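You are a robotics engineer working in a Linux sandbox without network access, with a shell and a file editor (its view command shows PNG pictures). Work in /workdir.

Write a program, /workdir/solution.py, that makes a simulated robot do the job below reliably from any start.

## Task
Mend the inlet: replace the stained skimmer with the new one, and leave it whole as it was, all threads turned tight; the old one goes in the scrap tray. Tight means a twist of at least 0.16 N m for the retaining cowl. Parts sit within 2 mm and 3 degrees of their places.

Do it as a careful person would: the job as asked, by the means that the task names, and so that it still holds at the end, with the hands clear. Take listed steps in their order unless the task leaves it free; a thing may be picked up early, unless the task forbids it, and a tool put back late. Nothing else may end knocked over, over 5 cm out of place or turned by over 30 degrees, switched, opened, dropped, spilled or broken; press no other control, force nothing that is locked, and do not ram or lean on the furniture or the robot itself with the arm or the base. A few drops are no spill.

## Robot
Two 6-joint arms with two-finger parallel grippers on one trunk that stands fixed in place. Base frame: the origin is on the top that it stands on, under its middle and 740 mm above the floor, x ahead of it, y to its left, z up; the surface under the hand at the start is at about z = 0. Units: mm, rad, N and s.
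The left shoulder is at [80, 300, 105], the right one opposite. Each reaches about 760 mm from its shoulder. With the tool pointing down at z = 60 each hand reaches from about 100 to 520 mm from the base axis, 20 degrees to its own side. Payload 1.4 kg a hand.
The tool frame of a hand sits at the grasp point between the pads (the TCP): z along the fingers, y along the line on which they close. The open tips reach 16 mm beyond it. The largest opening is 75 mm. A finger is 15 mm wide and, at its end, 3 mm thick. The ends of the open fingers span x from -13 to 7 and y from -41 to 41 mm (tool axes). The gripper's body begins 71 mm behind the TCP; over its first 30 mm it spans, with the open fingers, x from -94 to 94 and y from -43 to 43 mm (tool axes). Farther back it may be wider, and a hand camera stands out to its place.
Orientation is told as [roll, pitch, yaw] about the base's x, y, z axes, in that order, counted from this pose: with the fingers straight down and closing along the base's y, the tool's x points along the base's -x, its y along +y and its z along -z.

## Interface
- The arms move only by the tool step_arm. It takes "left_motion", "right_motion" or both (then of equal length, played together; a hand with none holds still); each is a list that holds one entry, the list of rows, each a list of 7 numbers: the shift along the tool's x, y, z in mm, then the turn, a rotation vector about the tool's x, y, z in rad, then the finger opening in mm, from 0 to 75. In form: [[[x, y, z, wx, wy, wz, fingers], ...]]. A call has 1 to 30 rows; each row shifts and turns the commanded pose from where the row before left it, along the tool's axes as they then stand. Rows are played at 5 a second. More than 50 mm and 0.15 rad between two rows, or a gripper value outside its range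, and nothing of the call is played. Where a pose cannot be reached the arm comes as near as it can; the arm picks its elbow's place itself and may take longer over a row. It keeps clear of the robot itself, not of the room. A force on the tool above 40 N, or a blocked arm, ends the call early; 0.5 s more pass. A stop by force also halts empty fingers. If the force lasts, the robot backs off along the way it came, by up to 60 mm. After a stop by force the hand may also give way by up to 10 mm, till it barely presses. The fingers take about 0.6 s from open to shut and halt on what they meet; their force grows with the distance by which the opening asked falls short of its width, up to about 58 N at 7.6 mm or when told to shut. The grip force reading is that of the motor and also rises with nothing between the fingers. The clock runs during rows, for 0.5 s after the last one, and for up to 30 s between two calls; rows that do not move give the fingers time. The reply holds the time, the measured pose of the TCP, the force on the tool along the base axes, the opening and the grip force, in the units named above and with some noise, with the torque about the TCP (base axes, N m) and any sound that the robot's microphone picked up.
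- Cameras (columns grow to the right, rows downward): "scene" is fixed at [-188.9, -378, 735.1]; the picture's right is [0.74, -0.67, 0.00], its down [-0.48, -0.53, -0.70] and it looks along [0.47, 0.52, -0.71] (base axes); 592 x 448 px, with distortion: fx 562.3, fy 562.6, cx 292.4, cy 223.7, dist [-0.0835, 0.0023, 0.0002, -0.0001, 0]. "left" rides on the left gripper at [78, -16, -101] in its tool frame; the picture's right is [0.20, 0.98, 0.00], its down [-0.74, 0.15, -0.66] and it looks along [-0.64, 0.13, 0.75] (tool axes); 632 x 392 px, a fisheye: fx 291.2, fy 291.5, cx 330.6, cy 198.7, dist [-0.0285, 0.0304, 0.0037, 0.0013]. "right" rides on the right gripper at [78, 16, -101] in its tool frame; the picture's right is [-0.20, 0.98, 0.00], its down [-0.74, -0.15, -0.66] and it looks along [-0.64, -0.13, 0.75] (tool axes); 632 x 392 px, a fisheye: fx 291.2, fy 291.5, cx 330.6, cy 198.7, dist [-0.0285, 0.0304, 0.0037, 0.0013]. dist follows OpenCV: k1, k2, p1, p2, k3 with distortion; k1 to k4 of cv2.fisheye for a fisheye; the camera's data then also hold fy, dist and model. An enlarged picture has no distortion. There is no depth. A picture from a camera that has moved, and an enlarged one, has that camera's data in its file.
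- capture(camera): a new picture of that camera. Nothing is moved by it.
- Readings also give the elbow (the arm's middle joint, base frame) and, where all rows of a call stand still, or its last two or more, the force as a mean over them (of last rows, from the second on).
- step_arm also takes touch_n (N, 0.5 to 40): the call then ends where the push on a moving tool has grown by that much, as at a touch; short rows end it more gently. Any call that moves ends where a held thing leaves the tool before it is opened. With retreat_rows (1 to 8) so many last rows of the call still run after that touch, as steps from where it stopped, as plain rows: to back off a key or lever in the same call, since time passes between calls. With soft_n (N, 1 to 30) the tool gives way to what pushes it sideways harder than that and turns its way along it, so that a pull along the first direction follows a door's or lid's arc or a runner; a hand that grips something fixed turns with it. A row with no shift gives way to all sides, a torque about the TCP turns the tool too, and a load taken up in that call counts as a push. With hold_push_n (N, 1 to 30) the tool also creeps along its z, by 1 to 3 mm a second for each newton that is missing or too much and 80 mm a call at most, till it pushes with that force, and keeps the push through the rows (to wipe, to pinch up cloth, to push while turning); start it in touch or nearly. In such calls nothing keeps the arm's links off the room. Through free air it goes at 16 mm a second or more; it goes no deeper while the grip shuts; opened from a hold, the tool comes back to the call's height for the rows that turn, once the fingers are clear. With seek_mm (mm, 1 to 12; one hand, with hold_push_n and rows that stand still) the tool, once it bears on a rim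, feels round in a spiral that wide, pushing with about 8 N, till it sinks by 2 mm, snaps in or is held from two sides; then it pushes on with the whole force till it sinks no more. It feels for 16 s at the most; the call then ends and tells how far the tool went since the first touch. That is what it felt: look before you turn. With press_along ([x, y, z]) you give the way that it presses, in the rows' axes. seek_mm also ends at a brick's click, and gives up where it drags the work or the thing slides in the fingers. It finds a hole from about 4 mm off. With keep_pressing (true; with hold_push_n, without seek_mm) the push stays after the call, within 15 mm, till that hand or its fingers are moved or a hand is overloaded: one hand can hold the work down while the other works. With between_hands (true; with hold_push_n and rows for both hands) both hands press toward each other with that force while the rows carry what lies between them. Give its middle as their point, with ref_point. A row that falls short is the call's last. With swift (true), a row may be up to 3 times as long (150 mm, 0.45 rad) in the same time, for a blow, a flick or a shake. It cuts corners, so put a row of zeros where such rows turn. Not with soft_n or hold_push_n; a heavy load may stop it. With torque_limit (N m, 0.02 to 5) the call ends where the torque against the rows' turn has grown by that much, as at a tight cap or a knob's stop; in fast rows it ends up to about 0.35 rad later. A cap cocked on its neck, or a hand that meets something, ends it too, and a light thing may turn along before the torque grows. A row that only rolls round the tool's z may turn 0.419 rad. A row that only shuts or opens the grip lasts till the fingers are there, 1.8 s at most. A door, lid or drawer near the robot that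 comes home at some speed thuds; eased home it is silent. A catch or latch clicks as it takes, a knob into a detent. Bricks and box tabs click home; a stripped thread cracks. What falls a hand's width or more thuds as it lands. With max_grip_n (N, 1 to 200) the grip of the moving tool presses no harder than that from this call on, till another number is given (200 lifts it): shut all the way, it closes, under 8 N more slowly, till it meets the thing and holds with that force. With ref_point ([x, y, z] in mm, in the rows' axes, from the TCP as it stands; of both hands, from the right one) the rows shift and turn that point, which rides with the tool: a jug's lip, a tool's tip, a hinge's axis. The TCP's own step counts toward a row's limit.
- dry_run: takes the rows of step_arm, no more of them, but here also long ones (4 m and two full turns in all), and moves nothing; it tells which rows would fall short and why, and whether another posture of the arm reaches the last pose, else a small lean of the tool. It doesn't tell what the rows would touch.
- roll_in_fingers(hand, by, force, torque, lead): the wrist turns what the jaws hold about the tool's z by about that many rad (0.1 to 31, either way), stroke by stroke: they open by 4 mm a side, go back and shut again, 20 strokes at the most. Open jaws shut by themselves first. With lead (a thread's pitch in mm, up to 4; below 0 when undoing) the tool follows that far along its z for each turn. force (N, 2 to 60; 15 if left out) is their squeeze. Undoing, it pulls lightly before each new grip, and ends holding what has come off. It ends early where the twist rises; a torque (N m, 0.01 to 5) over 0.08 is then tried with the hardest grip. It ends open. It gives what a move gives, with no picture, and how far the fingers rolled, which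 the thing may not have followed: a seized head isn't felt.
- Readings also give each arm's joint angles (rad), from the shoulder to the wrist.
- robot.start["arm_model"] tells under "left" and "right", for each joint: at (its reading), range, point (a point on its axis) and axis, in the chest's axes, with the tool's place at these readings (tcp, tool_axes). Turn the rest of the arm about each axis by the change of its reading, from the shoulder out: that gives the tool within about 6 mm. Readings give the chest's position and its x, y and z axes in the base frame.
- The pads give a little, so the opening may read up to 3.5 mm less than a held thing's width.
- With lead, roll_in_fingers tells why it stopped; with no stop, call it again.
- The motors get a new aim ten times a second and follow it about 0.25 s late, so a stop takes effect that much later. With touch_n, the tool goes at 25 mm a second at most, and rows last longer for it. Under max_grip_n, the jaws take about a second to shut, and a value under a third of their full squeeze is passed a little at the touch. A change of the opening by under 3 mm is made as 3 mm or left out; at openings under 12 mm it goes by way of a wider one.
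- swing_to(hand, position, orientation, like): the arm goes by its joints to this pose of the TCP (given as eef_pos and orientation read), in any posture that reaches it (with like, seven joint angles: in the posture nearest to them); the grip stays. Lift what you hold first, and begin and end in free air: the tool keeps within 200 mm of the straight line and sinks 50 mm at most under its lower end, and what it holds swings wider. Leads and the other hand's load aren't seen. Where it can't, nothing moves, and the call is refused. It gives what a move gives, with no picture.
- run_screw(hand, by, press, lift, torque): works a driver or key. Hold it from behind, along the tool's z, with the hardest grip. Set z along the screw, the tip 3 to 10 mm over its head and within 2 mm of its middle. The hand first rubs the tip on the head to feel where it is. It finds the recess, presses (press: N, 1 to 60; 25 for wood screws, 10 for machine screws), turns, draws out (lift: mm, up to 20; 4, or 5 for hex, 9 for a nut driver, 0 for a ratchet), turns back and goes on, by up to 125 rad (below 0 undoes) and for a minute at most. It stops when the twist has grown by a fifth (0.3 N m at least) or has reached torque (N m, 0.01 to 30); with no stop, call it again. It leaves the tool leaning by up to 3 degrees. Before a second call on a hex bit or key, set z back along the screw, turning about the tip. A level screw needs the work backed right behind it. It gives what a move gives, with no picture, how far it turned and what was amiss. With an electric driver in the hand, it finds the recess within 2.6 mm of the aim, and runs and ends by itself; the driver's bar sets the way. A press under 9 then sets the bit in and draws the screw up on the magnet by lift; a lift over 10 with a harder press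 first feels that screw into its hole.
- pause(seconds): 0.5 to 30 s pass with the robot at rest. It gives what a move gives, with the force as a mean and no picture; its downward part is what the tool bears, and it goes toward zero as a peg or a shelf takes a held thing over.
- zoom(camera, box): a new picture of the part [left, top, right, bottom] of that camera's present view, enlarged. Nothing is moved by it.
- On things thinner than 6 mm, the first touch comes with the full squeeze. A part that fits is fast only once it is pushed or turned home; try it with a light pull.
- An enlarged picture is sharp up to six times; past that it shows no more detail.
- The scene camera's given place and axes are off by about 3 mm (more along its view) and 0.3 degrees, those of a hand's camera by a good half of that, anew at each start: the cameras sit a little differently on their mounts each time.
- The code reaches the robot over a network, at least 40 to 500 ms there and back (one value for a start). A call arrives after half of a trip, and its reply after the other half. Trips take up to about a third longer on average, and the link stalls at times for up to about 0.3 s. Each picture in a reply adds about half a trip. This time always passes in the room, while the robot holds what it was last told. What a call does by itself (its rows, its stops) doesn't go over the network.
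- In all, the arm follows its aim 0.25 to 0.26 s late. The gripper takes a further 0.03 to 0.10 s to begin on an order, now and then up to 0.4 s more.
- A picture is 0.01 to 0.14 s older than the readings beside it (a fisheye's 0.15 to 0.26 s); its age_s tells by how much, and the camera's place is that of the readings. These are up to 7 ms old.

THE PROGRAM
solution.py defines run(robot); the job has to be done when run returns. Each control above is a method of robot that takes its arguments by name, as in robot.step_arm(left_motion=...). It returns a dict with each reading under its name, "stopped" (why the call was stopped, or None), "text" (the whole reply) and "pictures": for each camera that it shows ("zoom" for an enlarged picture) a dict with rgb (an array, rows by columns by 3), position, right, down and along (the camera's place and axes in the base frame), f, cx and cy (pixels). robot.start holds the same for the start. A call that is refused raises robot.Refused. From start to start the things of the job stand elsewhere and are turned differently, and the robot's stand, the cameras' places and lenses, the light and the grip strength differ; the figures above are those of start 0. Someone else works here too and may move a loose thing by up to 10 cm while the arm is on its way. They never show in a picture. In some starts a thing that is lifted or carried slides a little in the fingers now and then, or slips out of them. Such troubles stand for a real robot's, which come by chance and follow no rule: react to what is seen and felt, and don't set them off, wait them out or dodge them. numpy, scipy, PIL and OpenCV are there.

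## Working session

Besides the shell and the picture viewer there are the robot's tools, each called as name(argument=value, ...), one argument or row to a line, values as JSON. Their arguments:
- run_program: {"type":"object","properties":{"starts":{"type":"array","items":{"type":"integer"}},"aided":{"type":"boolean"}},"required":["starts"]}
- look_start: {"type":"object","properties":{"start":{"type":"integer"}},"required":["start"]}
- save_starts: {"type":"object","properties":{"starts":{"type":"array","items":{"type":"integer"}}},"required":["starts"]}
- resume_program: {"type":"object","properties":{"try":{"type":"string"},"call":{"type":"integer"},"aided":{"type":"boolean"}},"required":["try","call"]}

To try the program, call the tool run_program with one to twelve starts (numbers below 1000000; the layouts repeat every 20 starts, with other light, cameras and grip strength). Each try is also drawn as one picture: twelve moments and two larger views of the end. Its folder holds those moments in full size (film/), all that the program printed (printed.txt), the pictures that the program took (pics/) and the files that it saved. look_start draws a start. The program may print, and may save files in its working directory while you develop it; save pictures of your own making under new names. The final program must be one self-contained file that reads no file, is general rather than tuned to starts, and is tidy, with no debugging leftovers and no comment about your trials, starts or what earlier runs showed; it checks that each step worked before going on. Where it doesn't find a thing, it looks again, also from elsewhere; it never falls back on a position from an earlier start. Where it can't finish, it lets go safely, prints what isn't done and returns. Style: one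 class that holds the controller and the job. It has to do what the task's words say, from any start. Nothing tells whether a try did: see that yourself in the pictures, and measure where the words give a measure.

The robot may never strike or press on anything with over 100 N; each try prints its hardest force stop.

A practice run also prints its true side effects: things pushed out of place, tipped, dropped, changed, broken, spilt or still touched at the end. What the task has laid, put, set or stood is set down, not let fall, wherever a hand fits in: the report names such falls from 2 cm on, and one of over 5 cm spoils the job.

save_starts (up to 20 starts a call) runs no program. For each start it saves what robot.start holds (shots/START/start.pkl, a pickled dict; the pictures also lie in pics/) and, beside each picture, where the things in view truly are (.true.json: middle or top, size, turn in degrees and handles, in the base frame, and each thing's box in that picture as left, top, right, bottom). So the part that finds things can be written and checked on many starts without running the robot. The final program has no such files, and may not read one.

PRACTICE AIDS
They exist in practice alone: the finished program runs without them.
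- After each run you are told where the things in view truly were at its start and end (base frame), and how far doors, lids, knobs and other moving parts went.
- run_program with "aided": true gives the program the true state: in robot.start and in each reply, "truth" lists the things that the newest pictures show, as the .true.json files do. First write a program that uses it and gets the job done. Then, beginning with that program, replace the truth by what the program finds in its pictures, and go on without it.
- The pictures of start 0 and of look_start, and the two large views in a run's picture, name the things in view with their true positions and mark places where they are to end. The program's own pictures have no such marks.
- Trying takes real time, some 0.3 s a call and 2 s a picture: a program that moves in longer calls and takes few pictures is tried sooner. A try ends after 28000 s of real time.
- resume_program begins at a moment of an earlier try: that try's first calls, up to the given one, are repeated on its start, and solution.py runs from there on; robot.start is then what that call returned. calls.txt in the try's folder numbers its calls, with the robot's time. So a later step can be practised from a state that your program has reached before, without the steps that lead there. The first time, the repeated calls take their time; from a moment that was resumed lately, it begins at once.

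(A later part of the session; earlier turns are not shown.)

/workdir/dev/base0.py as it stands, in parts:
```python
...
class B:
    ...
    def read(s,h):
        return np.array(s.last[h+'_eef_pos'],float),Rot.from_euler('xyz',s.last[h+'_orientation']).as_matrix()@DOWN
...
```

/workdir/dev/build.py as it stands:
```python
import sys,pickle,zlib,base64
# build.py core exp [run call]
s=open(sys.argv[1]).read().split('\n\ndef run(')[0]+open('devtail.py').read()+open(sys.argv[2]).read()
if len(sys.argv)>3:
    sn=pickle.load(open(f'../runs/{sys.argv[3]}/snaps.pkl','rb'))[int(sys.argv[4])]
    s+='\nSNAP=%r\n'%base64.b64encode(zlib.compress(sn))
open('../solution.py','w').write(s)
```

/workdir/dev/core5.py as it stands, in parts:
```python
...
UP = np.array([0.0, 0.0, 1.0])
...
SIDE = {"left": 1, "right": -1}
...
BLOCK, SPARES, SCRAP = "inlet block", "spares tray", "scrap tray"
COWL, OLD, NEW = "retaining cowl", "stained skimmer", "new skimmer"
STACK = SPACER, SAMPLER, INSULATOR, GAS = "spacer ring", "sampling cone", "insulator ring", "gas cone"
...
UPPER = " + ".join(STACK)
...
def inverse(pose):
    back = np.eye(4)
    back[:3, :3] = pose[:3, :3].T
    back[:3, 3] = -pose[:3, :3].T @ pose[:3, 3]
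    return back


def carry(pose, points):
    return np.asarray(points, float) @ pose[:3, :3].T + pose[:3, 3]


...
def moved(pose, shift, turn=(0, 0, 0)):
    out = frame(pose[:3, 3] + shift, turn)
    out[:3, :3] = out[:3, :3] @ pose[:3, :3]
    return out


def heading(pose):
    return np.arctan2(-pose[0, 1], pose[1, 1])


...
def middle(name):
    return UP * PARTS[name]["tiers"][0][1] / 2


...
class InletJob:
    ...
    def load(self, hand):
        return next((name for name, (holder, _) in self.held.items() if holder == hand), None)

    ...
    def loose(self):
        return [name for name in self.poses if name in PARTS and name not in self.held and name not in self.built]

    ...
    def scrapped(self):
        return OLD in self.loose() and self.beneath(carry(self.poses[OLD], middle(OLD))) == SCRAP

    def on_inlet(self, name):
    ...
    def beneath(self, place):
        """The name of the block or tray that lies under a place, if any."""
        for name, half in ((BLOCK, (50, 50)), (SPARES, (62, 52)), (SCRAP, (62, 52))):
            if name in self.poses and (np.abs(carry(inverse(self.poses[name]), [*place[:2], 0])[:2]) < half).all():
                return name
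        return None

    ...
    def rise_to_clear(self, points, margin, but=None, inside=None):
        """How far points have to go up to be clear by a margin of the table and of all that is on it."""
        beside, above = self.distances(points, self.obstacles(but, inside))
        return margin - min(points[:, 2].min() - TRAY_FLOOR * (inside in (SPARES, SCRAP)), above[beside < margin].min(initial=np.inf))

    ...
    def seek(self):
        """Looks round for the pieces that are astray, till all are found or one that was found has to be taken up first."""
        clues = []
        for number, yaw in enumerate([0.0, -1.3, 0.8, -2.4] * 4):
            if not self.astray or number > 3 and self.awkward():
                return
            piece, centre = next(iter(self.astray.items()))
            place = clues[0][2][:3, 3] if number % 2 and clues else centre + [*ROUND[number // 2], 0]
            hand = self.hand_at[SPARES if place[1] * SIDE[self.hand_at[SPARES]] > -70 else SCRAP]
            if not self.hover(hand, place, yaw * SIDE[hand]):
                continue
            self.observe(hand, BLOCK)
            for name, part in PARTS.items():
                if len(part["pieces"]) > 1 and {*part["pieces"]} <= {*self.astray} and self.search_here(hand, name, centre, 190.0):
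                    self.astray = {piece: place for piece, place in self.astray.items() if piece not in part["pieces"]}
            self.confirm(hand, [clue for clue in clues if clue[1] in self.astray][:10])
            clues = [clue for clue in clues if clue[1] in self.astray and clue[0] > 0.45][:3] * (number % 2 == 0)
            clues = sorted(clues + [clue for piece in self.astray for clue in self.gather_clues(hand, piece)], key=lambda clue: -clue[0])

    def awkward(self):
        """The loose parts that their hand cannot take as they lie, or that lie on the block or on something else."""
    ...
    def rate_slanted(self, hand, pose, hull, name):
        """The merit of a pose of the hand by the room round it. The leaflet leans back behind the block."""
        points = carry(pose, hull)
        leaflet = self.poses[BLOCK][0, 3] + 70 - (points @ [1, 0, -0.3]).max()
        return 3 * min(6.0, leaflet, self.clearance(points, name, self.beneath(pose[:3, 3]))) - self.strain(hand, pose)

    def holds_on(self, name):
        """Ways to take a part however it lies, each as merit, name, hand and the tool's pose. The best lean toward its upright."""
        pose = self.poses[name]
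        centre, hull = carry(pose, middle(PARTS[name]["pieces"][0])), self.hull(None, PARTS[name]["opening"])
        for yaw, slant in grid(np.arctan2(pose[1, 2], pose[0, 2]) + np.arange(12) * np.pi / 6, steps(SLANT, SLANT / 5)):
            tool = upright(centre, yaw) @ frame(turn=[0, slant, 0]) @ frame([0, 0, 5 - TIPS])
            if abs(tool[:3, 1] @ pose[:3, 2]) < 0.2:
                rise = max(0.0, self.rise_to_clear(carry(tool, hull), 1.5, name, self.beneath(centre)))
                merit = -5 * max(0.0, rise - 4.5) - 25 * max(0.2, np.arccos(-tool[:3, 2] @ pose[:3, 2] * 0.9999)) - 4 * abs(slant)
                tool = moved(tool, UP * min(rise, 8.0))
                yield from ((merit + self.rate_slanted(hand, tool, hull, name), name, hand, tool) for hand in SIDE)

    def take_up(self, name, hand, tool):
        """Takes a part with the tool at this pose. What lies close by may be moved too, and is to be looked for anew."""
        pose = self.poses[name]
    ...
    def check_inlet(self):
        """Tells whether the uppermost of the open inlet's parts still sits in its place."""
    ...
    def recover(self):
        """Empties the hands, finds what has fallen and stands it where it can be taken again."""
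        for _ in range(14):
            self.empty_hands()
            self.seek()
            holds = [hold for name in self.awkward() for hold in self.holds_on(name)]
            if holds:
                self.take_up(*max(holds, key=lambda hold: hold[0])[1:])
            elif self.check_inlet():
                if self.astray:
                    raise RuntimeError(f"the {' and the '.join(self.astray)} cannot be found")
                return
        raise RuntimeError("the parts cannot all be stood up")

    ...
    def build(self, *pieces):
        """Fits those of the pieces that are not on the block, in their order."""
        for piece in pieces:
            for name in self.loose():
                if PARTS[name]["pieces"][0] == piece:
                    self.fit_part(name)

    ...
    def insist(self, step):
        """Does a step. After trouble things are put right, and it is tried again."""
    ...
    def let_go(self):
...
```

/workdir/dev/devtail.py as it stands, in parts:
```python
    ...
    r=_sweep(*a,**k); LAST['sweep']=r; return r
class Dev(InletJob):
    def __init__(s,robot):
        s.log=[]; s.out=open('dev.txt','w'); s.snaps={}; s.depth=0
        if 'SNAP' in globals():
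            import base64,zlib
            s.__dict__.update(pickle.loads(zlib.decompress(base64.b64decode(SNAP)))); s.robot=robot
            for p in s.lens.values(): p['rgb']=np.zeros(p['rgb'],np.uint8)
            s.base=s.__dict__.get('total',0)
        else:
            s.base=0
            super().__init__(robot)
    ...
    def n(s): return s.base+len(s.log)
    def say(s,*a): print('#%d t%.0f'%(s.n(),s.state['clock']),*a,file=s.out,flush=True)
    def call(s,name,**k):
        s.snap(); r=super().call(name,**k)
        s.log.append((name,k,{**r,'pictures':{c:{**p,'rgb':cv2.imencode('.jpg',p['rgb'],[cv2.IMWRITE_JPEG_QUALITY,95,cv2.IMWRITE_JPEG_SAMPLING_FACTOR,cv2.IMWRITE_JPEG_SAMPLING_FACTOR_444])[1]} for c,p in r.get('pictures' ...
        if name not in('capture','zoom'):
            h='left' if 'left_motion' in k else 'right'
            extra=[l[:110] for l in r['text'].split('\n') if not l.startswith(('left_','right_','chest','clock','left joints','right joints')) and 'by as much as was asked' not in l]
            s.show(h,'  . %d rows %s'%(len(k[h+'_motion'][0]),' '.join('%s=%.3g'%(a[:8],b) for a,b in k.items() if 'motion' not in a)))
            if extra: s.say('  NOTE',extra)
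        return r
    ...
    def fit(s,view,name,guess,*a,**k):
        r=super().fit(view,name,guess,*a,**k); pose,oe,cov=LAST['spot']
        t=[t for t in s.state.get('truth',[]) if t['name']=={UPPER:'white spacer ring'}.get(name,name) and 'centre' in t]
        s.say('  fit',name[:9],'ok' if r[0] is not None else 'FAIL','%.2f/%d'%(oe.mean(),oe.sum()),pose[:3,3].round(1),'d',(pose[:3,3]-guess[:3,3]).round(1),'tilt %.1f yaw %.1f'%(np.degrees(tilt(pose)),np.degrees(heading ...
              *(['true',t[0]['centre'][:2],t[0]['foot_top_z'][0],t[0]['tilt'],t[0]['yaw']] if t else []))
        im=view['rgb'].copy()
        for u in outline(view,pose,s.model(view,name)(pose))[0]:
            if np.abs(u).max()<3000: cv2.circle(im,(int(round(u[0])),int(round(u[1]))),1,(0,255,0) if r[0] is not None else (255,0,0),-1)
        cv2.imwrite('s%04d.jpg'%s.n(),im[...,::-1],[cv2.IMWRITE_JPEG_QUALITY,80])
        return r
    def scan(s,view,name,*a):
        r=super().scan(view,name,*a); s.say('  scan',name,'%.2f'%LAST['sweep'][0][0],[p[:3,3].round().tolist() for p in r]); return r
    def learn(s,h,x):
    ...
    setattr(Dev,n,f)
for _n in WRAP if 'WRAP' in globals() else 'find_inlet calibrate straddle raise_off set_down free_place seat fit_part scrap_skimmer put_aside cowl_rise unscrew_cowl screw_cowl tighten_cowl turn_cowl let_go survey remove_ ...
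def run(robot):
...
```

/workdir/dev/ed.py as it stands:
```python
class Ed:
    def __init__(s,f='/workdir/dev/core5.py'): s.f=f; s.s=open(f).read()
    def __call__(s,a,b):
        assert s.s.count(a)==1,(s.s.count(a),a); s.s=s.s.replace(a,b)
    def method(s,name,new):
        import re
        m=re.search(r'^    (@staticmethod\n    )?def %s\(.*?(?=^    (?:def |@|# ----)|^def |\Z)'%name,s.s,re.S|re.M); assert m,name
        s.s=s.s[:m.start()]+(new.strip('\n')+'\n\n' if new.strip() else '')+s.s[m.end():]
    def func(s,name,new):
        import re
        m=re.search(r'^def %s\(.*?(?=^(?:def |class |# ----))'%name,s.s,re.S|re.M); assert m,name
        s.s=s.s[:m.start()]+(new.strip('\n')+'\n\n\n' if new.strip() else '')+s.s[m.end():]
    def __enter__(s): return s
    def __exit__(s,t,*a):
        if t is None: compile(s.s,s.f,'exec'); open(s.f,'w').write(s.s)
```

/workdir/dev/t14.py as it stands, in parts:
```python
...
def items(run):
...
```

```bash
cd /workdir/dev; cat > /tmp/ed2.py <<'EOF'
import sys; sys.path.insert(0,'/workdir/dev')
from ed import Ed
with Ed() as rep:
    rep('''        return OLD in self.loose() and self.beneath(carry(self.poses[OLD], middle(OLD))) == SCRAP
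''','''        return OLD in self.loose() and (np.abs(carry(inverse(self.poses[SCRAP]) @ self.poses[OLD], middle(OLD))) < [50, 40, 20]).all()
''')
    rep('''            clues = [clue for clue in clues if clue[1] in self.astray and clue[0] > 0.45][:3] * (number % 2 == 0)
            clues = sorted(clues + [clue for piece in self.astray for clue in self.gather_clues(hand, piece)], key=lambda clue: -clue[0])
''','''            clues = sorted((clue for piece in self.astray for clue in self.gather_clues(hand, piece)), key=lambda clue: -clue[0])
''')
    rep('''            if abs(tool[:3, 1] @ pose[:3, 2]) < 0.2:
                rise = max(0.0, self.rise_to_clear(carry(tool, hull), 1.5, name, self.beneath(centre)))
                merit = -5 * max(0.0, rise - 4.5) - 25 * max(0.2, np.arccos(-tool[:3, 2] @ pose[:3, 2] * 0.9999)) - 4 * abs(slant)
                tool = moved(tool, UP * min(rise, 8.0))
                yield from ((merit + self.rate_slanted(hand, tool, hull, name), name, hand, tool) for hand in SIDE)
''','''            rise = max(0.0, self.rise_to_clear(carry(tool, hull), 1.5, name, self.beneath(centre)))
            if abs(tool[:3, 1] @ pose[:3, 2]) < 0.2 and rise < 12:
                tool = moved(tool, UP * min(rise, 8.0))
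                cost = 5 * max(0.0, rise - 4.5) + 25 * np.arccos(np.clip(-tool[:3, 2] @ pose[:3, 2], -1, 0.98)) + 4 * abs(slant)
                merits = {hand: self.rate_slanted(hand, tool, hull, name) for hand in SIDE}
                yield from ((merit - cost, name, hand, tool) for hand, merit in merits.items() if merit > -12)
''')
    rep('''            elif self.check_inlet():
                if self.astray:
                    raise RuntimeError(f"the {' and the '.join(self.astray)} cannot be found")
                return
''','''            elif self.astray or self.awkward():
                raise RuntimeError(f"the {' and the '.join([*self.astray, *self.awkward()])} cannot be got at")
            elif self.check_inlet():
                return
''')
with Ed('/workdir/dev/devtail.py') as rep:
    rep('''            s.base=s.__dict__.get('total',0)
''','''            s.base=s.__dict__.get('total',0); s.__dict__.setdefault('astray',{})
            for d in (s.poses,s.built,s.held):
                for k in list(d): d[UPPER if k.startswith('stack of') else k]=d.pop(k)
''')
    rep("t['name']=={UPPER:'white spacer ring'}.get(name,name)","t['name']==TRUE.get(name.split(' + ')[0],name.split(' + ')[0])")
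    rep("s.say('  fit',name[:9],","s.say('  fit',short(name),")
    rep("s.say('  scan',name,","s.say('  scan',short(name),")
    rep("class Dev(InletJob):",'''TRUE={SPACER:'white spacer ring',INSULATOR:'beige insulator ring'}
def short(n): return 'stack of ' if n==UPPER else ('+'.join(p[:2] for p in n.split(' + ')).ljust(9) if '+' in n else n[:9].ljust(9))
def brief(piece,pose): return '%s %s t%.0f az%.0f'%(piece[:4],carry(pose,middle(piece)).round().tolist(),np.degrees(np.arccos(np.clip(pose[2,2],-1,1))),np.degrees(np.arctan2(pose[1,2],pose[0,2])))
_polish=polish; _tri=triangulate
def polish(v,p,pose,reach):
    r=_polish(v,p,pose,reach); LAST['polish']=r; return r
def triangulate(piece,x):
    r=_tri(piece,x); LAST['dev'].say('  tri',brief(piece,x[0][1]),'| %.2f'%LAST['polish'][0],brief(piece,x[1][1]),'->',None if r is None else brief(piece,r)); return r
class Dev(InletJob):
    def truth(s):
        for t in s.state.get('truth',[]):
            if 'centre' in t and any(w in t['name'] for w in('ring','cone','skimmer','cowl')): s.say('   TRUE',t['name'],t['centre'],'tilt',t['tilt'])
    def gather_clues(s,hand,piece):
        r=super().gather_clues(hand,piece); s.say('  clues',piece,['%.2f '%c[0]+brief(piece,c[2]) for c in sorted(r,key=lambda c:-c[0])[:4]]); return r
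    def suspects(s,view,piece):
        r=list(super().suspects(view,piece)); s.say('  suspects',piece,[p.round().tolist() for p in r]); return r
    def confirm(s,hand,clues):
        a=set(s.astray); super().confirm(hand,clues)
        for p in a-set(s.astray): s.say('  FOUND',brief(p,s.poses[p])); s.truth()
    def take_up(s,name,hand,tool):
        s.say('> take_up',name,hand,tool[:3,3].round(),'yaw %.0f slant %.0f'%(np.degrees(heading(tool)),np.degrees(np.arcsin(tool[2,0])))); super().take_up(name,hand,tool)
''')
    rep("s.log=[]; s.out","LAST['dev']=s; s.log=[]; s.out")
    rep("'find_inlet calibrate straddle raise_off set_down free_place seat fit_part scrap_skimmer put_aside cowl_rise unscrew_cowl screw_cowl tighten_cowl turn_cowl let_go survey remove_skimmer fit_skimmer put_down spacer_held'",
        "'find_inlet calibrate straddle raise_off set_down free_place seat fit_part scrap_skimmer cowl_rise unscrew_cowl screw_cowl tighten_cowl turn_cowl let_go survey find_spare spacer_held recover seek unload lose check_inlet hover remove_stack'")
    rep("'left' if 'left_motion' in k else 'right'","'left' if 'left_motion' in k else 'right'")
    rep("(a[:8],b) for a,b in k.items() if 'motion' not in a)","(a[:8],b) for a,b in k.items() if 'motion' not in a and 'along' not in a)")
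EOF
python3 /tmp/ed2.py
cat > e9.py <<'EOF'
def finish(d,steps):
    try:
        d.insist(d.recover)
        for st in steps: d.insist(st)
    except RuntimeError as e: print('Stopped',e)
    d.let_go()
def exp(d): finish(d,[lambda:d.build(NEW,*STACK),d.close_inlet])
EOF
python3 - <<'EOF'
import pickle
print(sorted(pickle.load(open('/workdir/runs/020_start46/snaps.pkl','rb')))[212:222])
EOF
python3 build.py core5.py e9.py 020_start46 217; python3 -c "import ast;ast.parse(open('/workdir/solution.py').read())"; sed -n 215,219p ../runs/020_start46/calls.txt
```

```text
[212, 213, 214, 215, 216, 217, 218, 219, 220, 221]
215 389.1 s step_arm
216 389.4 s zoom
217 390.2 s zoom
218 395.2 s zoom
219 401.2 s step_arm
```

resume_program(
  try="020_start46",
  call=217,
  aided=true,
)

```text
start 46: the program ran to its end; ended at 3464 s after 1165 calls; force stops 0; side effects: none; picture: runs/023_start46/film.png
truly, at the start (base frame, mm): new skimmer middle [273.0, 264.0, 15.0], turned -59.0 degrees; gas cone middle [290.0, 90.0, 95.0], turned -90.0 degrees; retaining cowl middle [290.0, 90.0, 64.0], turned -90.0 degrees; scrap tray top [263.0, -126.0, 4.0], turned -56.0 degrees; spares tray middle [288.0, 282.0, 8.0], turned -116.0 degrees; yellow duster middle [408.0, 496.0, 17.0], its own corners [[301.0, 566.0, 1.0], [304.0, 464.0, 1.0], [497.0, 487.0, 1.0], [448.0, 605.0, 1.0]], 33% lying open; scrap tray middle [263.0, -126.0, 8.0], turned -56.0 degrees; ion inlet leaflet middle [548.0, 92.0, 133.0], turned -75.0 degrees; inlet block middle [290.0, 90.0, 24.0], turned -90.0 degrees
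truly, at the end (base frame, mm): new skimmer middle [290.0, 90.0, 55.0], turned -67.0 degrees; white spacer ring middle [200.0, 30.0, 7.0], turned -85.0 degrees; sampling cone middle [199.0, 30.0, 20.0], turned -85.0 degrees; beige insulator ring middle [138.0, 43.0, 7.0], turned -74.0 degrees; gas cone middle [112.0, -55.0, 15.0], turned -89.0 degrees; retaining cowl middle [165.0, 111.0, 29.0], turned -45.0 degrees; stained skimmer middle [262.0, -127.0, 15.0], turned -94.0 degrees; scrap tray top [262.0, -126.0, 4.0], turned -56.0 degrees; spares tray middle [278.0, 268.0, 8.0], turned -111.0 degrees; scrap tray middle [262.0, -126.0, 8.0], turned -56.0 degrees; inlet block middle [290.0, 90.0, 24.0], turned -90.0 degrees; yellow duster middle [408.0, 496.0, 17.0], its own corners [[301.0, 566.0, 1.0], [304.0, 464.0, 1.0], [497.0, 487.0, 1.0], [448.0, 605.0, 1.0]], 33% lying open; ion inlet leaflet middle [548.0, 92.0, 133.0], turned -75.0 degrees
Trying again: the spacer ring and the insulator ring cannot be got at.
Trying again: the spacer ring slipped out of the fingers.
Trying again: the spacer ring slipped out of the fingers.
Trying again: the spacer ring slipped out of the fingers.
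Trying again: the spacer ring slipped out of the fingers.
Trying again: the spacer ring slipped out of the fingers.
Stopped the spacer ring slipped out of the fingers
```

```bash
cd /workdir/runs/023_start46; wc -l dev.txt; grep -v '  \. \|fit \|scan ' dev.txt | cut -c1-230 | head -120
```

```text
1189 dev.txt
#217 t389 > recover
#217 t389 > unload spacer ring + sampling cone + insulator ring + gas cone
#219 t392 > free_place spacer ring + sampling cone + insulator ring + gas cone
#219 t392 < free_place [173.64 -20.43   0.  ]
#223 t406 > lose spacer ring + sampling cone + insulator ring + gas cone
#225 t411 > seek
#225 t411 > hover left [173.46 -21.38   1.51] 0.0
#227 t414 < hover True
#265 t414   suspects spacer ring [[245.0, 53.0, 44.0], [248.0, 107.0, 44.0], [278.0, 227.0, 16.0], [271.0, 43.0, 44.0]]
#269 t414   clues spacer ring ['0.47 spac [284.0, 40.0, 47.0] t71 az86', '0.45 spac [285.0, 38.0, 48.0] t110 az-92', '0.44 spac [282.0, 38.0, 49.0] t109 az-91', '0.44 spac [256.0, 43.0, 36.0] t109 az-90']
#270 t414   suspects sampling cone [[209.0, 30.0, 12.0], [270.0, -64.0, 16.0], [254.0, -129.0, 16.0], [201.0, -106.0, 16.0], [258.0, -195.0, 16.0]]
#275 t414   clues sampling cone ['0.36 samp [263.0, -129.0, 14.0] t3 az163', '0.31 samp [262.0, -200.0, 16.0] t137 az124']
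#276 t414   suspects insulator ring [[214.0, 31.0, 12.0], [270.0, -64.0, 16.0], [254.0, -126.0, 16.0], [201.0, -106.0, 16.0], [258.0, -195.0, 16.0]]
#281 t414   clues insulator ring ['0.37 insu [272.0, -64.0, 23.0] t55 az40']
#282 t414   suspects gas cone [[320.0, 33.0, 12.0], [164.0, -26.0, 12.0], [285.0, 29.0, 12.0]]
#284 t414   clues gas cone ['0.59 gas  [167.0, -26.0, 7.0] t1 az51', '0.34 gas  [165.0, -31.0, 20.0] t93 az87', '0.31 gas  [326.0, 39.0, 18.0] t59 az94']
#284 t414 > hover left [166.73 -26.03   0.12] -1.3
#285 t545 < hover True
#323 t545   tri gas  [167.0, -26.0, 7.0] t1 az51 | 0.52 gas  [166.0, -26.0, 10.0] t1 az-20 -> gas  [166.0, -26.0, 9.0] t1 az23
#324 t545   tri spac [284.0, 40.0, 47.0] t71 az86 | 0.19 spac [278.0, 51.0, 52.0] t72 az74 -> None
#325 t545   tri spac [285.0, 38.0, 48.0] t110 az-92 | 0.23 spac [283.0, 48.0, 54.0] t110 az-105 -> None
#326 t545   tri spac [282.0, 38.0, 49.0] t109 az-91 | 0.18 spac [279.0, 49.0, 51.0] t115 az-100 -> None
#327 t545   tri spac [256.0, 43.0, 36.0] t109 az-90 | 0.21 spac [257.0, 46.0, 35.0] t101 az-98 -> spac [258.0, 45.0, 34.0] t105 az-94
#328 t545   tri spac [245.0, 118.0, 39.0] t125 az-179 | 0.41 spac [241.0, 112.0, 40.0] t122 az179 -> None
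#329 t545   tri spac [282.0, 225.0, 15.0] t143 az-117 | 0.19 spac [284.0, 216.0, 17.0] t134 az-115 -> None
#330 t545   tri insu [272.0, -64.0, 23.0] t55 az40 | 0.16 insu [271.0, -60.0, 23.0] t70 az43 -> None
#331 t545   tri spac [294.0, 224.0, 11.0] t144 az-116 | 0.23 spac [301.0, 219.0, 10.0] t133 az-111 -> None
#332 t545   tri samp [263.0, -129.0, 14.0] t3 az163 | 0.49 samp [262.0, -129.0, 16.0] t2 az89 -> samp [262.0, -129.0, 15.0] t2 az134
#332 t545   FOUND samp [262.0, -129.0, 11.0] t0 az0
#332 t545    TRUE new skimmer [290.0, 90.0, 55.0] tilt 0
#332 t545    TRUE white spacer ring [201.0, 30.0, 7.0] tilt 0
#332 t545    TRUE sampling cone [201.0, 30.0, 20.0] tilt 0
#332 t545    TRUE beige insulator ring [201.0, 30.0, 25.0] tilt 0
#332 t545    TRUE gas cone [165.0, -23.0, 15.0] tilt 0
#332 t545    TRUE retaining cowl [165.0, 111.0, 29.0] tilt 0
#332 t545    TRUE stained skimmer [262.0, -127.0, 15.0] tilt 0
#332 t545   FOUND gas  [166.0, -26.0, 7.0] t0 az0
#332 t545    TRUE new skimmer [290.0, 90.0, 55.0] tilt 0
#332 t545    TRUE white spacer ring [201.0, 30.0, 7.0] tilt 0
#332 t545    TRUE sampling cone [201.0, 30.0, 20.0] tilt 0
#332 t545    TRUE beige insulator ring [201.0, 30.0, 25.0] tilt 0
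#332 t545    TRUE gas cone [165.0, -23.0, 15.0] tilt 0
#332 t545    TRUE retaining cowl [165.0, 111.0, 29.0] tilt 0
#332 t545    TRUE stained skimmer [262.0, -127.0, 15.0] tilt 0
#333 t545   suspects spacer ring [[298.0, 89.0, 44.0], [249.0, 56.0, 44.0], [32.0, -12.0, 12.0], [279.0, 49.0, 44.0], [291.0, 87.0, 60.0]]
#338 t545   clues spacer ring ['0.46 spac [305.0, 83.0, 57.0] t137 az180', '0.46 spac [254.0, 44.0, 48.0] t90 az-92', '0.44 spac [304.0, 82.0, 64.0] t44 az-0', '0.44 spac [253.0, 44.0, 44.0] t90 az-91']
#339 t545   suspects insulator ring [[207.0, 25.0, 12.0], [264.0, -61.0, 16.0], [198.0, -107.0, 16.0], [257.0, -123.0, 16.0], [256.0, -191.0, 16.0]]
#344 t545   clues insulator ring ['0.31 insu [258.0, -123.0, 27.0] t10 az116']
#344 t545 > hover left [ 83.46 -21.38   1.51] 0.8
#345 t651 < hover True
#347 t651   tri spac [305.0, 83.0, 57.0] t137 az180 | 0.41 spac [310.0, 88.0, 62.0] t141 az180 -> None
#348 t651   tri spac [254.0, 44.0, 48.0] t90 az-92 | 0.23 spac [252.0, 47.0, 38.0] t102 az-88 -> None
#349 t651   tri spac [304.0, 82.0, 64.0] t44 az-0 | 0.31 spac [304.0, 79.0, 72.0] t40 az0 -> None
#350 t651   tri spac [253.0, 44.0, 44.0] t90 az-91 | 0.20 spac [255.0, 50.0, 37.0] t88 az-87 -> spac [252.0, 45.0, 43.0] t89 az-89
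#351 t651   tri spac [271.0, 44.0, 35.0] t88 az-92 | 0.14 spac [274.0, 52.0, 36.0] t82 az-85 -> None
#352 t651   tri spac [298.0, 81.0, 69.0] t45 az-0 | 0.28 spac [285.0, 80.0, 69.0] t37 az2 -> None
#353 t651   tri spac [271.0, 44.0, 41.0] t90 az-92 | 0.20 spac [264.0, 50.0, 34.0] t90 az-88 -> None
#354 t651   tri spac [245.0, 58.0, 40.0] t118 az-178 | 0.33 spac [240.0, 59.0, 47.0] t126 az-176 -> spac [240.0, 58.0, 47.0] t122 az-177
#355 t651   tri spac [296.0, 81.0, 66.0] t137 az180 | 0.41 spac [301.0, 78.0, 69.0] t140 az180 -> None
#356 t651   tri spac [273.0, 44.0, 41.0] t93 az88 | 0.18 spac [275.0, 47.0, 46.0] t94 az87 -> None
#357 t651   suspects spacer ring [[246.0, 47.0, 44.0], [286.0, 44.0, 44.0], [246.0, 84.0, 44.0], [285.0, 84.0, 44.0], [292.0, 88.0, 61.0]]
#362 t651   clues spacer ring ['0.44 spac [292.0, 42.0, 38.0] t117 az-91', '0.44 spac [309.0, 86.0, 62.0] t141 az179', '0.44 spac [291.0, 42.0, 41.0] t64 az88', '0.44 spac [285.0, 35.0, 51.0] t117 az-91']
#363 t651   suspects insulator ring [[212.0, 35.0, 12.0], [256.0, -126.0, 16.0], [324.0, -146.0, 16.0], [201.0, -108.0, 16.0], [259.0, -192.0, 16.0]]
#368 t651   clues insulator ring []
#368 t651 > hover left [292.11  47.86  40.92] -2.4
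#369 t728 < hover True
#371 t728   tri spac [292.0, 42.0, 38.0] t117 az-91 | 0.07 spac [292.0, 45.0, 40.0] t121 az-101 -> spac [292.0, 44.0, 37.0] t119 az-96
#372 t728   tri spac [309.0, 86.0, 62.0] t141 az179 | 0.13 spac [302.0, 88.0, 68.0] t143 az-173 -> None
#373 t728   tri spac [291.0, 42.0, 41.0] t64 az88 | 0.07 spac [298.0, 48.0, 45.0] t58 az75 -> None
#374 t728   tri spac [285.0, 35.0, 51.0] t117 az-91 | 0.08 spac [282.0, 31.0, 52.0] t110 az-85 -> spac [283.0, 32.0, 54.0] t114 az-88
#375 t728   tri spac [237.0, 85.0, 50.0] t123 az-179 | 0.10 spac [236.0, 76.0, 50.0] t126 az-177 -> None
#376 t728   tri spac [259.0, 42.0, 39.0] t118 az-92 | 0.13 spac [255.0, 37.0, 36.0] t115 az-95 -> spac [257.0, 40.0, 41.0] t117 az-93
#377 t728   tri spac [289.0, 101.0, 57.0] t137 az-92 | 0.18 spac [294.0, 95.0, 56.0] t130 az-95 -> None
#378 t728   tri spac [237.0, 84.0, 50.0] t124 az-179 | 0.09 spac [240.0, 76.0, 59.0] t125 az-169 -> None
#379 t728   tri spac [240.0, 85.0, 47.0] t59 az2 | 0.08 spac [235.0, 80.0, 52.0] t65 az0 -> spac [236.0, 81.0, 52.0] t62 az1
#380 t728   tri spac [301.0, 83.0, 58.0] t111 az164 | 0.26 spac [301.0, 87.0, 55.0] t102 az165 -> spac [302.0, 86.0, 56.0] t107 az165
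#381 t728   suspects spacer ring [[264.0, 121.0, 44.0], [264.0, 61.0, 44.0], [243.0, 51.0, 44.0], [123.0, 138.0, 12.0], [292.0, 88.0, 60.0]]
#386 t728   clues spacer ring ['0.45 spac [260.0, 115.0, 53.0] t115 az1', '0.42 spac [266.0, 131.0, 36.0] t99 az-91', '0.42 spac [257.0, 116.0, 48.0] t65 az-180', '0.41 spac [251.0, 56.0, 37.0] t64 az180']
#387 t728   suspects insulator ring [[189.0, 29.0, 12.0], [326.0, -141.0, 14.0], [209.0, 26.0, 12.0], [272.0, -58.0, 16.0], [203.0, -104.0, 16.0]]
#392 t728   clues insulator ring []
#392 t728 > hover left [133.46  68.62   1.51] 0.0
#393 t803 < hover True
#395 t803   tri spac [260.0, 115.0, 53.0] t115 az1 | 0.15 spac [251.0, 106.0, 54.0] t119 az11 -> None
#396 t803   tri spac [266.0, 131.0, 36.0] t99 az-91 | 0.33 spac [270.0, 139.0, 42.0] t111 az-89 -> None
#397 t803   tri spac [257.0, 116.0, 48.0] t65 az-180 | 0.15 spac [260.0, 110.0, 57.0] t73 az-172 -> None
#398 t803   tri spac [251.0, 56.0, 37.0] t64 az180 | 0.14 spac [253.0, 57.0, 41.0] t70 az168 -> spac [253.0, 57.0, 41.0] t67 az174
#399 t803   tri spac [253.0, 66.0, 40.0] t115 az-1 | 0.19 spac [253.0, 57.0, 43.0] t115 az-9 -> None
#400 t803   tri spac [264.0, 47.0, 38.0] t70 az-90 | 0.36 spac [277.0, 44.0, 37.0] t83 az-88 -> None
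#401 t803   tri spac [259.0, 66.0, 53.0] t64 az179 | 0.14 spac [250.0, 58.0, 54.0] t63 az175 -> None
#402 t803   tri spac [299.0, 86.0, 51.0] t95 az-26 | 0.20 spac [306.0, 81.0, 51.0] t83 az-27 -> None
#403 t803   suspects spacer ring [[254.0, 231.0, 16.0], [247.0, 57.0, 44.0], [247.0, 111.0, 44.0], [296.0, 88.0, 44.0], [291.0, 87.0, 61.0]]
#408 t803   clues spacer ring ['0.46 spac [240.0, 110.0, 45.0] t126 az-179', '0.43 spac [241.0, 53.0, 45.0] t125 az-179', '0.42 spac [300.0, 89.0, 42.0] t127 az-166', '0.42 spac [302.0, 100.0, 67.0] t143 az180']
#409 t803   suspects insulator ring [[201.0, 27.0, 12.0], [210.0, 23.0, 12.0], [201.0, -103.0, 16.0], [256.0, -123.0, 16.0], [258.0, -195.0, 16.0], [323.0, -145.0, 16.0]]
#415 t803   clues insulator ring []
#415 t803 > hover left [245.53 110.55  48.48] -1.3
#416 t891 < hover True
#418 t891   tri spac [240.0, 110.0, 45.0] t126 az-179 | 0.15 spac [252.0, 107.0, 41.0] t129 az-174 -> None
#419 t891   tri spac [241.0, 53.0, 45.0] t125 az-179 | 0.24 spac [230.0, 57.0, 43.0] t115 az179 -> None
#420 t891   tri spac [300.0, 89.0, 42.0] t127 az-166 | 0.20 spac [296.0, 84.0, 37.0] t129 az-173 -> None
#421 t891   tri spac [302.0, 100.0, 67.0] t143 az180 | 0.15 spac [302.0, 96.0, 76.0] t134 az168 -> None
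#422 t891   tri spac [246.0, 119.0, 57.0] t116 az-89 | 0.12 spac [253.0, 117.0, 63.0] t113 az-85 -> None
#423 t891   tri spac [285.0, 86.0, 58.0] t56 az9 | 0.20 spac [288.0, 80.0, 59.0] t62 az4 -> None
#424 t891   tri spac [249.0, 121.0, 52.0] t65 az90 | 0.18 spac [253.0, 131.0, 56.0] t78 az90 -> None
#425 t891   tri spac [249.0, 44.0, 33.0] t87 az-92 | 0.16 spac [244.0, 42.0, 37.0] t76 az-102 -> None
#426 t891   tri spac [293.0, 76.0, 46.0] t72 az-70 | 0.18 spac [295.0, 80.0, 39.0] t77 az-62 -> None
#427 t891   tri spac [291.0, 82.0, 38.0] t40 az10 | 0.17 spac [284.0, 80.0, 40.0] t39 az22 -> spac [285.0, 81.0, 43.0] t39 az16
#428 t891   suspects spacer ring [[301.0, 225.0, 16.0], [-60.0, 22.0, 12.0], [-24.0, 1.0, 12.0], [286.0, -90.0, 16.0], [7.0, -49.0, 12.0], [256.0, 125.0, 44.0], [292.0, 88.0, 60.0]]
#435 t891   clues spacer ring ['0.43 spac [283.0, 75.0, 74.0] t123 az90', '0.42 spac [286.0, 74.0, 72.0] t127 az89', '0.41 spac [246.0, 120.0, 51.0] t80 az-1', '0.38 spac [290.0, 66.0, 62.0] t55 az-90']
#436 t891   suspects insulator ring [[262.0, -121.0, 16.0], [263.0, -55.0, 16.0], [209.0, 26.0, 12.0], [317.0, -128.0, 16.0]]
#440 t891   clues insulator ring ['0.33 insu [212.0, 32.0, 19.0] t86 az17']
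#440 t891 > hover right [ 133.46 -111.38    1.51] -0.8
#442 t986 < hover True
#444 t986   tri spac [283.0, 75.0, 74.0] t123 az90 | 0.18 spac [287.0, 78.0, 75.0] t115 az101 -> spac [283.0, 77.0, 76.0] t119 az96
#445 t986   tri spac [286.0, 74.0, 72.0] t127 az89 | 0.18 spac [281.0, 81.0, 76.0] t125 az80 -> None
#446 t986   tri spac [246.0, 120.0, 51.0] t80 az-1 | 0.18 spac [248.0, 114.0, 46.0] t69 az7 -> None
#447 t986   tri spac [290.0, 66.0, 62.0] t55 az-90 | 0.18 spac [287.0, 73.0, 64.0] t57 az-105 -> spac [286.0, 71.0, 67.0] t56 az-97
#448 t986   tri spac [248.0, 115.0, 35.0] t98 az179 | 0.27 spac [253.0, 116.0, 35.0] t108 az177 -> spac [249.0, 115.0, 37.0] t103 az178
#449 t986   tri spac [263.0, 133.0, 45.0] t101 az88 | 0.10 spac [263.0, 130.0, 39.0] t108 az79 -> spac [265.0, 131.0, 38.0] t105 az83
#450 t986   tri spac [-61.0, 14.0, 15.0] t61 az-74 | 0.00 spac [-51.0, 2.0, 15.0] t47 az-87 -> None
#451 t986   tri insu [212.0, 32.0, 19.0] t86 az17 | 0.14 insu [206.0, 37.0, 17.0] t75 az15 -> None
```

```bash
cd /workdir/runs/023_start46; sed -n 1,75p dev.txt | cut -c1-200; grep -n 'FOUND\|take_up\|!!' dev.txt | cut -c1-150 | head -40
```

```text
#217 t389 > recover
#217 t389 > unload spacer ring + sampling cone + insulator ring + gas cone
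#218 t392   . 4 rows touch_n=12.5 l [290.3  85.4 101.8] [ 0.1 -1.3 37.5] F [-0.2, 0.4, -1.5] 0.0 w 36.2 52.0 q1.25
#219 t392 > free_place spacer ring + sampling cone + insulator ring + gas cone
#219 t392 < free_place [173.64 -20.43   0.  ]
#220 t398   . 18 rows  l [173.1 -18.1  48.3] [ 0.1 -0.9 32.4] F [0.2, 0.0, -1.0] -0.04 w 36.2 52.0 q1.05
#221 t402   . 17 rows touch_n=5 l [173.2 -21.6  19.1] [-0.2 -1.  32.5] F [1.3, -0.5, 0.6] 0.02 w 36.2 52.4 q0.94
#222 t404   . 2 rows touch_n=5 l [172.8 -21.7  19.2] [-0.  -1.  32.4] F [0.0, 0.7, 1.0] 0.01 w 36.2 51.5 q0.94
#223 t406   . 6 rows hold_pus=5 l [173.3 -21.5  18.8] [-0.  -1.  32.4] F [0.5, 0.0, 5.4] -0.03 w 36.2 52.1 q0.94
#223 t406 > lose spacer ring + sampling cone + insulator ring + gas cone
#224 t408   . 4 rows max_grip=200 l [172.7 -21.5  19.2] [ 0.  -0.9 32.4] F [0.5, -0.1, 0.3] 0.01 w 54.2 0.0 q0.94
#225 t411   . 8 rows touch_n=12.5 l [173.4 -20.8  65.6] [ 0.2 -1.2 32.4] F [-0.7, 0.6, 0.3] -0.03 w 54.2 0.0 q1.13
#225 t411 > seek
#225 t411 > hover left [173.46 -21.38   1.51] 0.0
#226 t413   . 4 rows  l [173.1 -21.6  91. ] [ 0.2 -1.2 32.4] F [0.2, 0.1, -0.2] -0.04 w 74.9 0.1 q1.23
#227 t414   . 6 rows  l [174.7 -19.3 135.9] [-0.  -0.4 -0. ] F [-0.1, 0.3, -0.6] -0.01 w 74.9 0.0 q1.42
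#227 t414 < hover True
#228 t414   fit inlet blo ok 1.00/84 [291.5  86.6   0.9] d [-0.  -1.1  1.3] tilt 0.3 yaw -0.3 true [290.0, 90.0] 0.0 0 -90.0
#229 t414   scan stack of  0.32 [[157.0, 87.0, 0.0], [189.0, 153.0, 0.0], [186.0, 15.0, 0.0], [213.0, -103.0, 4.0]]
#230 t414   fit stack of  FAIL 0.11/20 [156.1  84.5   5.4] d [-1.3 -2.9  5.4] tilt 0.9 yaw 0.0 true [201.0, 30.0] 0.0 0 -86.0
#231 t414   fit stack of  FAIL 0.14/26 [191.1 155.7  -1.8] d [ 1.6  2.7 -1.8] tilt 0.9 yaw 0.0 true [201.0, 30.0] 0.0 0 -86.0
#232 t414   fit stack of  FAIL 0.10/18 [186.5  18.7  -6. ] d [ 0.3  3.2 -6. ] tilt 0.2 yaw 0.0 true [201.0, 30.0] 0.0 0 -86.0
#233 t414   fit stack of  FAIL 0.12/22 [ 216.8 -100.8    3.2] d [ 3.3  2.2 -0.8] tilt 1.2 yaw -0.0 true [201.0, 30.0] 0.0 0 -86.0
#234 t414   fit stack of  FAIL 0.00/0 [291.   84.6  46.4] d [-0.6 -2.1 -7.4] tilt 0.0 yaw -0.3 true [201.0, 30.0] 0.0 0 -86.0
#235 t414   scan sp+sa+in  0.75 [[204.0, 28.0, 0.0], [180.0, 132.0, 0.0], [271.0, 182.0, 0.0], [242.0, -122.0, 4.0]]
#236 t414   fit sp+sa+in  FAIL 0.56/106 [201.3  27.    3. ] d [-2.5 -1.2  3. ] tilt 0.9 yaw 0.0 true [201.0, 30.0] 0.0 0 -86.0
#237 t414   fit sp+sa+in  FAIL 0.29/56 [180.9 137.5  -4. ] d [ 1.1  5.3 -4. ] tilt 0.7 yaw 0.0 true [201.0, 30.0] 0.0 0 -86.0
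#238 t414   fit sp+sa+in  FAIL 0.11/22 [275.6 183.9  -1.9] d [ 4.5  2.1 -1.9] tilt 0.2 yaw 0.0 true [201.0, 30.0] 0.0 0 -86.0
#239 t414   fit sp+sa+in  FAIL 0.18/33 [ 243.  -121.5    5.1] d [0.7 0.7 1.1] tilt 0.7 yaw 0.0 true [201.0, 30.0] 0.0 0 -86.0
#240 t414   fit sp+sa+in  FAIL 0.00/0 [286.8  82.5  50.2] d [-4.8 -4.1 -3.6] tilt 0.0 yaw -0.3 true [201.0, 30.0] 0.0 0 -86.0
#241 t414   scan sp+sa     0.70 [[205.0, 30.0, 0.0], [181.0, 140.0, 0.0], [165.0, -26.0, 0.0], [247.0, -127.0, 4.0]]
#242 t414   fit sp+sa     FAIL 0.37/72 [202.3  27.6   0.9] d [-3.2 -2.2  0.9] tilt 1.2 yaw 0.0 true [201.0, 30.0] 0.0 0 -86.0
#243 t414   fit sp+sa     FAIL 0.35/69 [180.9 137.6   5.1] d [-0.5 -2.6  5.1] tilt 0.8 yaw 0.0 true [201.0, 30.0] 0.0 0 -86.0
#244 t414   fit sp+sa     FAIL 0.54/102 [165.8 -25.5  -8.3] d [ 0.4  0.6 -8.3] tilt 0.7 yaw 0.0 true [201.0, 30.0] 0.0 0 -86.0
#245 t414   fit sp+sa     FAIL 0.27/47 [ 251.2 -123.2   11.3] d [4.2 3.8 7.3] tilt 0.6 yaw 0.0 true [201.0, 30.0] 0.0 0 -86.0
#246 t414   fit sp+sa     FAIL 0.00/0 [287.5  82.9  49.7] d [-4.  -3.7 -4.2] tilt 0.0 yaw -0.3 true [201.0, 30.0] 0.0 0 -86.0
#247 t414   scan sa+in+ga  0.38 [[161.0, 92.0, 0.0], [164.0, 126.0, 0.0], [189.0, 19.0, 0.0], [162.0, -26.0, 0.0]]
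#248 t414   fit sa+in+ga  FAIL 0.12/20 [159.6  90.    5.1] d [-1.1 -2.2  5.1] tilt 0.4 yaw 0.0 true [201.0, 30.0] 9.0 0 -86.0
#249 t414   fit sa+in+ga  FAIL 0.17/29 [162.2 127.    2.7] d [-1.6  1.2  2.7] tilt 1.4 yaw 0.0 true [201.0, 30.0] 9.0 0 -86.0
#250 t414   fit sa+in+ga  FAIL 0.16/26 [186.2  18.3   3.5] d [-3.3 -0.3  3.5] tilt 1.0 yaw -0.0 true [201.0, 30.0] 9.0 0 -86.0
#251 t414   fit sa+in+ga  FAIL 0.29/45 [164.1 -25.  -15.5] d [  1.9   1.2 -15.5] tilt 4.3 yaw -0.1 true [201.0, 30.0] 9.0 0 -86.0
#252 t414   fit sa+in+ga  FAIL 0.00/0 [292.2  85.4  45. ] d [ 0.6 -1.2 -8.8] tilt 0.0 yaw -0.3 true [201.0, 30.0] 9.0 0 -86.0
#253 t414   scan sa+in     0.75 [[207.0, 30.0, 0.0], [183.0, 139.0, 0.0], [252.0, -125.0, 4.0], [161.0, -26.0, 0.0]]
#254 t414   fit sa+in     FAIL 0.53/92 [201.8  27.4  11.6] d [-5.3 -2.4 11.6] tilt 0.7 yaw 0.0 true [201.0, 30.0] 9.0 0 -86.0
#255 t414   fit sa+in     FAIL 0.38/66 [180.9 137.4   5.5] d [-2.2 -1.2  5.5] tilt 0.7 yaw 0.0 true [201.0, 30.0] 9.0 0 -86.0
#256 t414   fit sa+in     FAIL 0.41/62 [ 262.9 -129.4   -2.5] d [11.1 -4.  -6.5] tilt 0.6 yaw 0.0 true [201.0, 30.0] 9.0 0 -86.0
#257 t414   fit sa+in     FAIL 0.57/95 [166.1 -25.5  -8.2] d [ 5.4  0.7 -8.2] tilt 0.3 yaw 0.0 true [201.0, 30.0] 9.0 0 -86.0
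#258 t414   fit sa+in     FAIL 0.00/0 [293.9  86.   44.1] d [ 2.3 -0.6 -9.8] tilt 0.0 yaw -0.3 true [201.0, 30.0] 9.0 0 -86.0
#259 t414   scan in+ga     0.43 [[202.0, 28.0, 0.0], [161.0, 97.0, 0.0], [260.0, -129.0, 4.0], [167.0, 134.0, 0.0]]
#260 t414   fit in+ga     FAIL 0.37/54 [203.3  28.3  -2.2] d [ 1.   0.1 -2.2] tilt 1.4 yaw 0.0 true [201.0, 30.0] 18.0 0 -82.0
#261 t414   fit in+ga     FAIL 0.15/22 [161.6  97.6  -0.5] d [ 0.9  0.6 -0.5] tilt 1.0 yaw 0.0 true [201.0, 30.0] 18.0 0 -82.0
#262 t414   fit in+ga     FAIL 0.30/42 [ 262.  -129.1   -1.3] d [ 2.2 -0.5 -5.3] tilt 0.8 yaw -0.0 true [201.0, 30.0] 18.0 0 -82.0
#263 t414   fit in+ga     FAIL 0.12/19 [164.4 135.2   0.6] d [-2.6  1.4  0.6] tilt 0.5 yaw 0.0 true [201.0, 30.0] 18.0 0 -82.0
#264 t414   fit in+ga     FAIL 0.00/0 [293.9  86.   44.1] d [ 2.3 -0.6 -9.8] tilt 0.0 yaw -0.3 true [201.0, 30.0] 18.0 0 -82.0
#265 t414   scan spacer ri 0.82 [[217.0, 33.0, 0.0], [185.0, 145.0, 0.0], [258.0, -129.0, 4.0], [164.0, -25.0, 0.0]]
#265 t414   suspects spacer ring [[245.0, 53.0, 44.0], [248.0, 107.0, 44.0], [278.0, 227.0, 16.0], [271.0, 43.0, 44.0]]
#269 t414   clues spacer ring ['0.47 spac [284.0, 40.0, 47.0] t71 az86', '0.45 spac [285.0, 38.0, 48.0] t110 az-92', '0.44 spac [282.0, 38.0, 49.0] t109 az-91', '0.44 spac [256.0, 43.0, 36.0] t109 az-
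#270 t414   scan sampling  0.73 [[212.0, 31.0, 0.0], [185.0, 148.0, 0.0], [258.0, -132.0, 4.0], [164.0, -28.0, 0.0]]
#270 t414   suspects sampling cone [[209.0, 30.0, 12.0], [270.0, -64.0, 16.0], [254.0, -129.0, 16.0], [201.0, -106.0, 16.0], [258.0, -195.0, 16.0]]
#275 t414   clues sampling cone ['0.36 samp [263.0, -129.0, 14.0] t3 az163', '0.31 samp [262.0, -200.0, 16.0] t137 az124']
#276 t414   scan insulator 0.80 [[217.0, 33.0, 0.0], [186.0, 143.0, 0.0], [258.0, -129.0, 4.0], [164.0, -28.0, 0.0]]
#276 t414   suspects insulator ring [[214.0, 31.0, 12.0], [270.0, -64.0, 16.0], [254.0, -126.0, 16.0], [201.0, -106.0, 16.0], [258.0, -195.0, 16.0]]
#281 t414   clues insulator ring ['0.37 insu [272.0, -64.0, 23.0] t55 az40']
#282 t414   scan gas cone  0.63 [[207.0, 30.0, 0.0], [180.0, 135.0, 0.0], [266.0, -132.0, 4.0], [274.0, 140.0, 0.0]]
#282 t414   suspects gas cone [[320.0, 33.0, 12.0], [164.0, -26.0, 12.0], [285.0, 29.0, 12.0]]
#284 t414   clues gas cone ['0.59 gas  [167.0, -26.0, 7.0] t1 az51', '0.34 gas  [165.0, -31.0, 20.0] t93 az87', '0.31 gas  [326.0, 39.0, 18.0] t59 az94']
#284 t414 > hover left [166.73 -26.03   0.12] -1.3
#285 t545   . 11 rows  l [166.1 -28.1 135. ] [ -0.1  -0.2 -72. ] F [-0.5, 0.9, -0.4] 0.0 w 74.9 0.0 q1.46
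#285 t545 < hover True
#286 t545   fit inlet blo ok 1.00/125 [291.4  86.6   0.8] d [-0.2 -0.  -0.1] tilt 0.2 yaw -0.3 true [290.0, 90.0] 0.0 0 -90.0
#287 t545   scan stack of  0.29 [[261.0, -135.0, 4.0], [218.0, -97.0, 4.0], [281.0, 86.0, 32.0], [162.0, -21.0, 0.0]]
#288 t545   fit stack of  FAIL 0.18/34 [ 261.7 -129.2    0. ] d [ 0.2  5.8 -4. ] tilt 0.4 yaw 0.0 true [201.0, 30.0] 0.0 0 -86.0
#289 t545   fit stack of  FAIL 0.08/16 [223.9 -99.9  -5.8] d [ 5.6 -3.3 -9.8] tilt 0.2 yaw -0.0 true [201.0, 30.0] 0.0 0 -86.0
#290 t545   fit stack of  FAIL 0.21/38 [292.6  87.8  16.7] d [ 12.    1.9 -15.3] tilt 0.9 yaw 0.0 true [201.0, 30.0] 0.0 0 -86.0
#291 t545   fit stack of  FAIL 0.22/37 [165.9 -24.1 -20. ] d [  3.6  -2.7 -20. ] tilt 3.6 yaw 0.1 true [201.0, 30.0] 0.0 0 -86.0
117:#332 t545   FOUND samp [262.0, -129.0, 11.0] t0 az0
125:#332 t545   FOUND gas  [166.0, -26.0, 7.0] t0 az0
400:#666 t1658 !! recover RuntimeError('the spacer ring and the insulator ring cannot be got at')
448:#718 t1863   FOUND insu [202.0, 27.0, 26.0] t0 az0
476:#741 t1903 > take_up insulator ring left [202.  27.  37.] yaw -150 slant 0
522:#779 t2012   FOUND insu [139.0, 40.0, 7.0] t0 az0
579:#830 t2128   FOUND spac [264.0, 43.0, 37.0] t80 az-91
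587:#830 t2128 > take_up spacer ring right [264.  36.  50.] yaw 89 slant -43
597:#837 t2153 !! SLIP RuntimeError('the spacer ring slipped out of the fingers')
598:#837 t2153 !! recover RuntimeError('the spacer ring slipped out of the fingers')
733:#974 t2466   FOUND spac [266.0, 129.0, 36.0] t99 az-91
741:#974 t2466 > take_up spacer ring right [266. 122.  50.] yaw 89 slant -43
750:#980 t2489 !! SLIP RuntimeError('the spacer ring slipped out of the fingers')
751:#980 t2489 !! recover RuntimeError('the spacer ring slipped out of the fingers')
827:#1057 t2678   FOUND spac [236.0, 239.0, 14.0] t101 az-115
835:#1057 t2678 > take_up spacer ring left [236. 239.  33.] yaw -115 slant 0
843:#1062 t2699 !! SLIP RuntimeError('the spacer ring slipped out of the fingers')
844:#1062 t2699 !! recover RuntimeError('the spacer ring slipped out of the fingers')
924:#1143 t2893   FOUND spac [224.0, 262.0, 11.0] t106 az154
932:#1143 t2893 > take_up spacer ring left [224. 262.  30.] yaw -26 slant 0
940:#1148 t2910 !! SLIP RuntimeError('the spacer ring slipped out of the fingers')
941:#1148 t2910 !! recover RuntimeError('the spacer ring slipped out of the fingers')
1124:#1347 t3381   FOUND spac [224.0, 260.0, 12.0] t95 az156
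1132:#1347 t3381 > take_up spacer ring left [224. 260.  31.] yaw -24 slant 0
1140:#1352 t3401 !! SLIP RuntimeError('the spacer ring slipped out of the fingers')
1141:#1352 t3401 !! recover RuntimeError('the spacer ring slipped out of the fingers')
1167:#1374 t3440   FOUND spac [257.0, 140.0, 44.0] t122 az90
1175:#1374 t3440 > take_up spacer ring left [257. 146.  53.] yaw -90 slant -34
1184:#1380 t3459 !! SLIP RuntimeError('the spacer ring slipped out of the fingers')
1185:#1380 t3459 !! recover RuntimeError('the spacer ring slipped out of the fingers')
```

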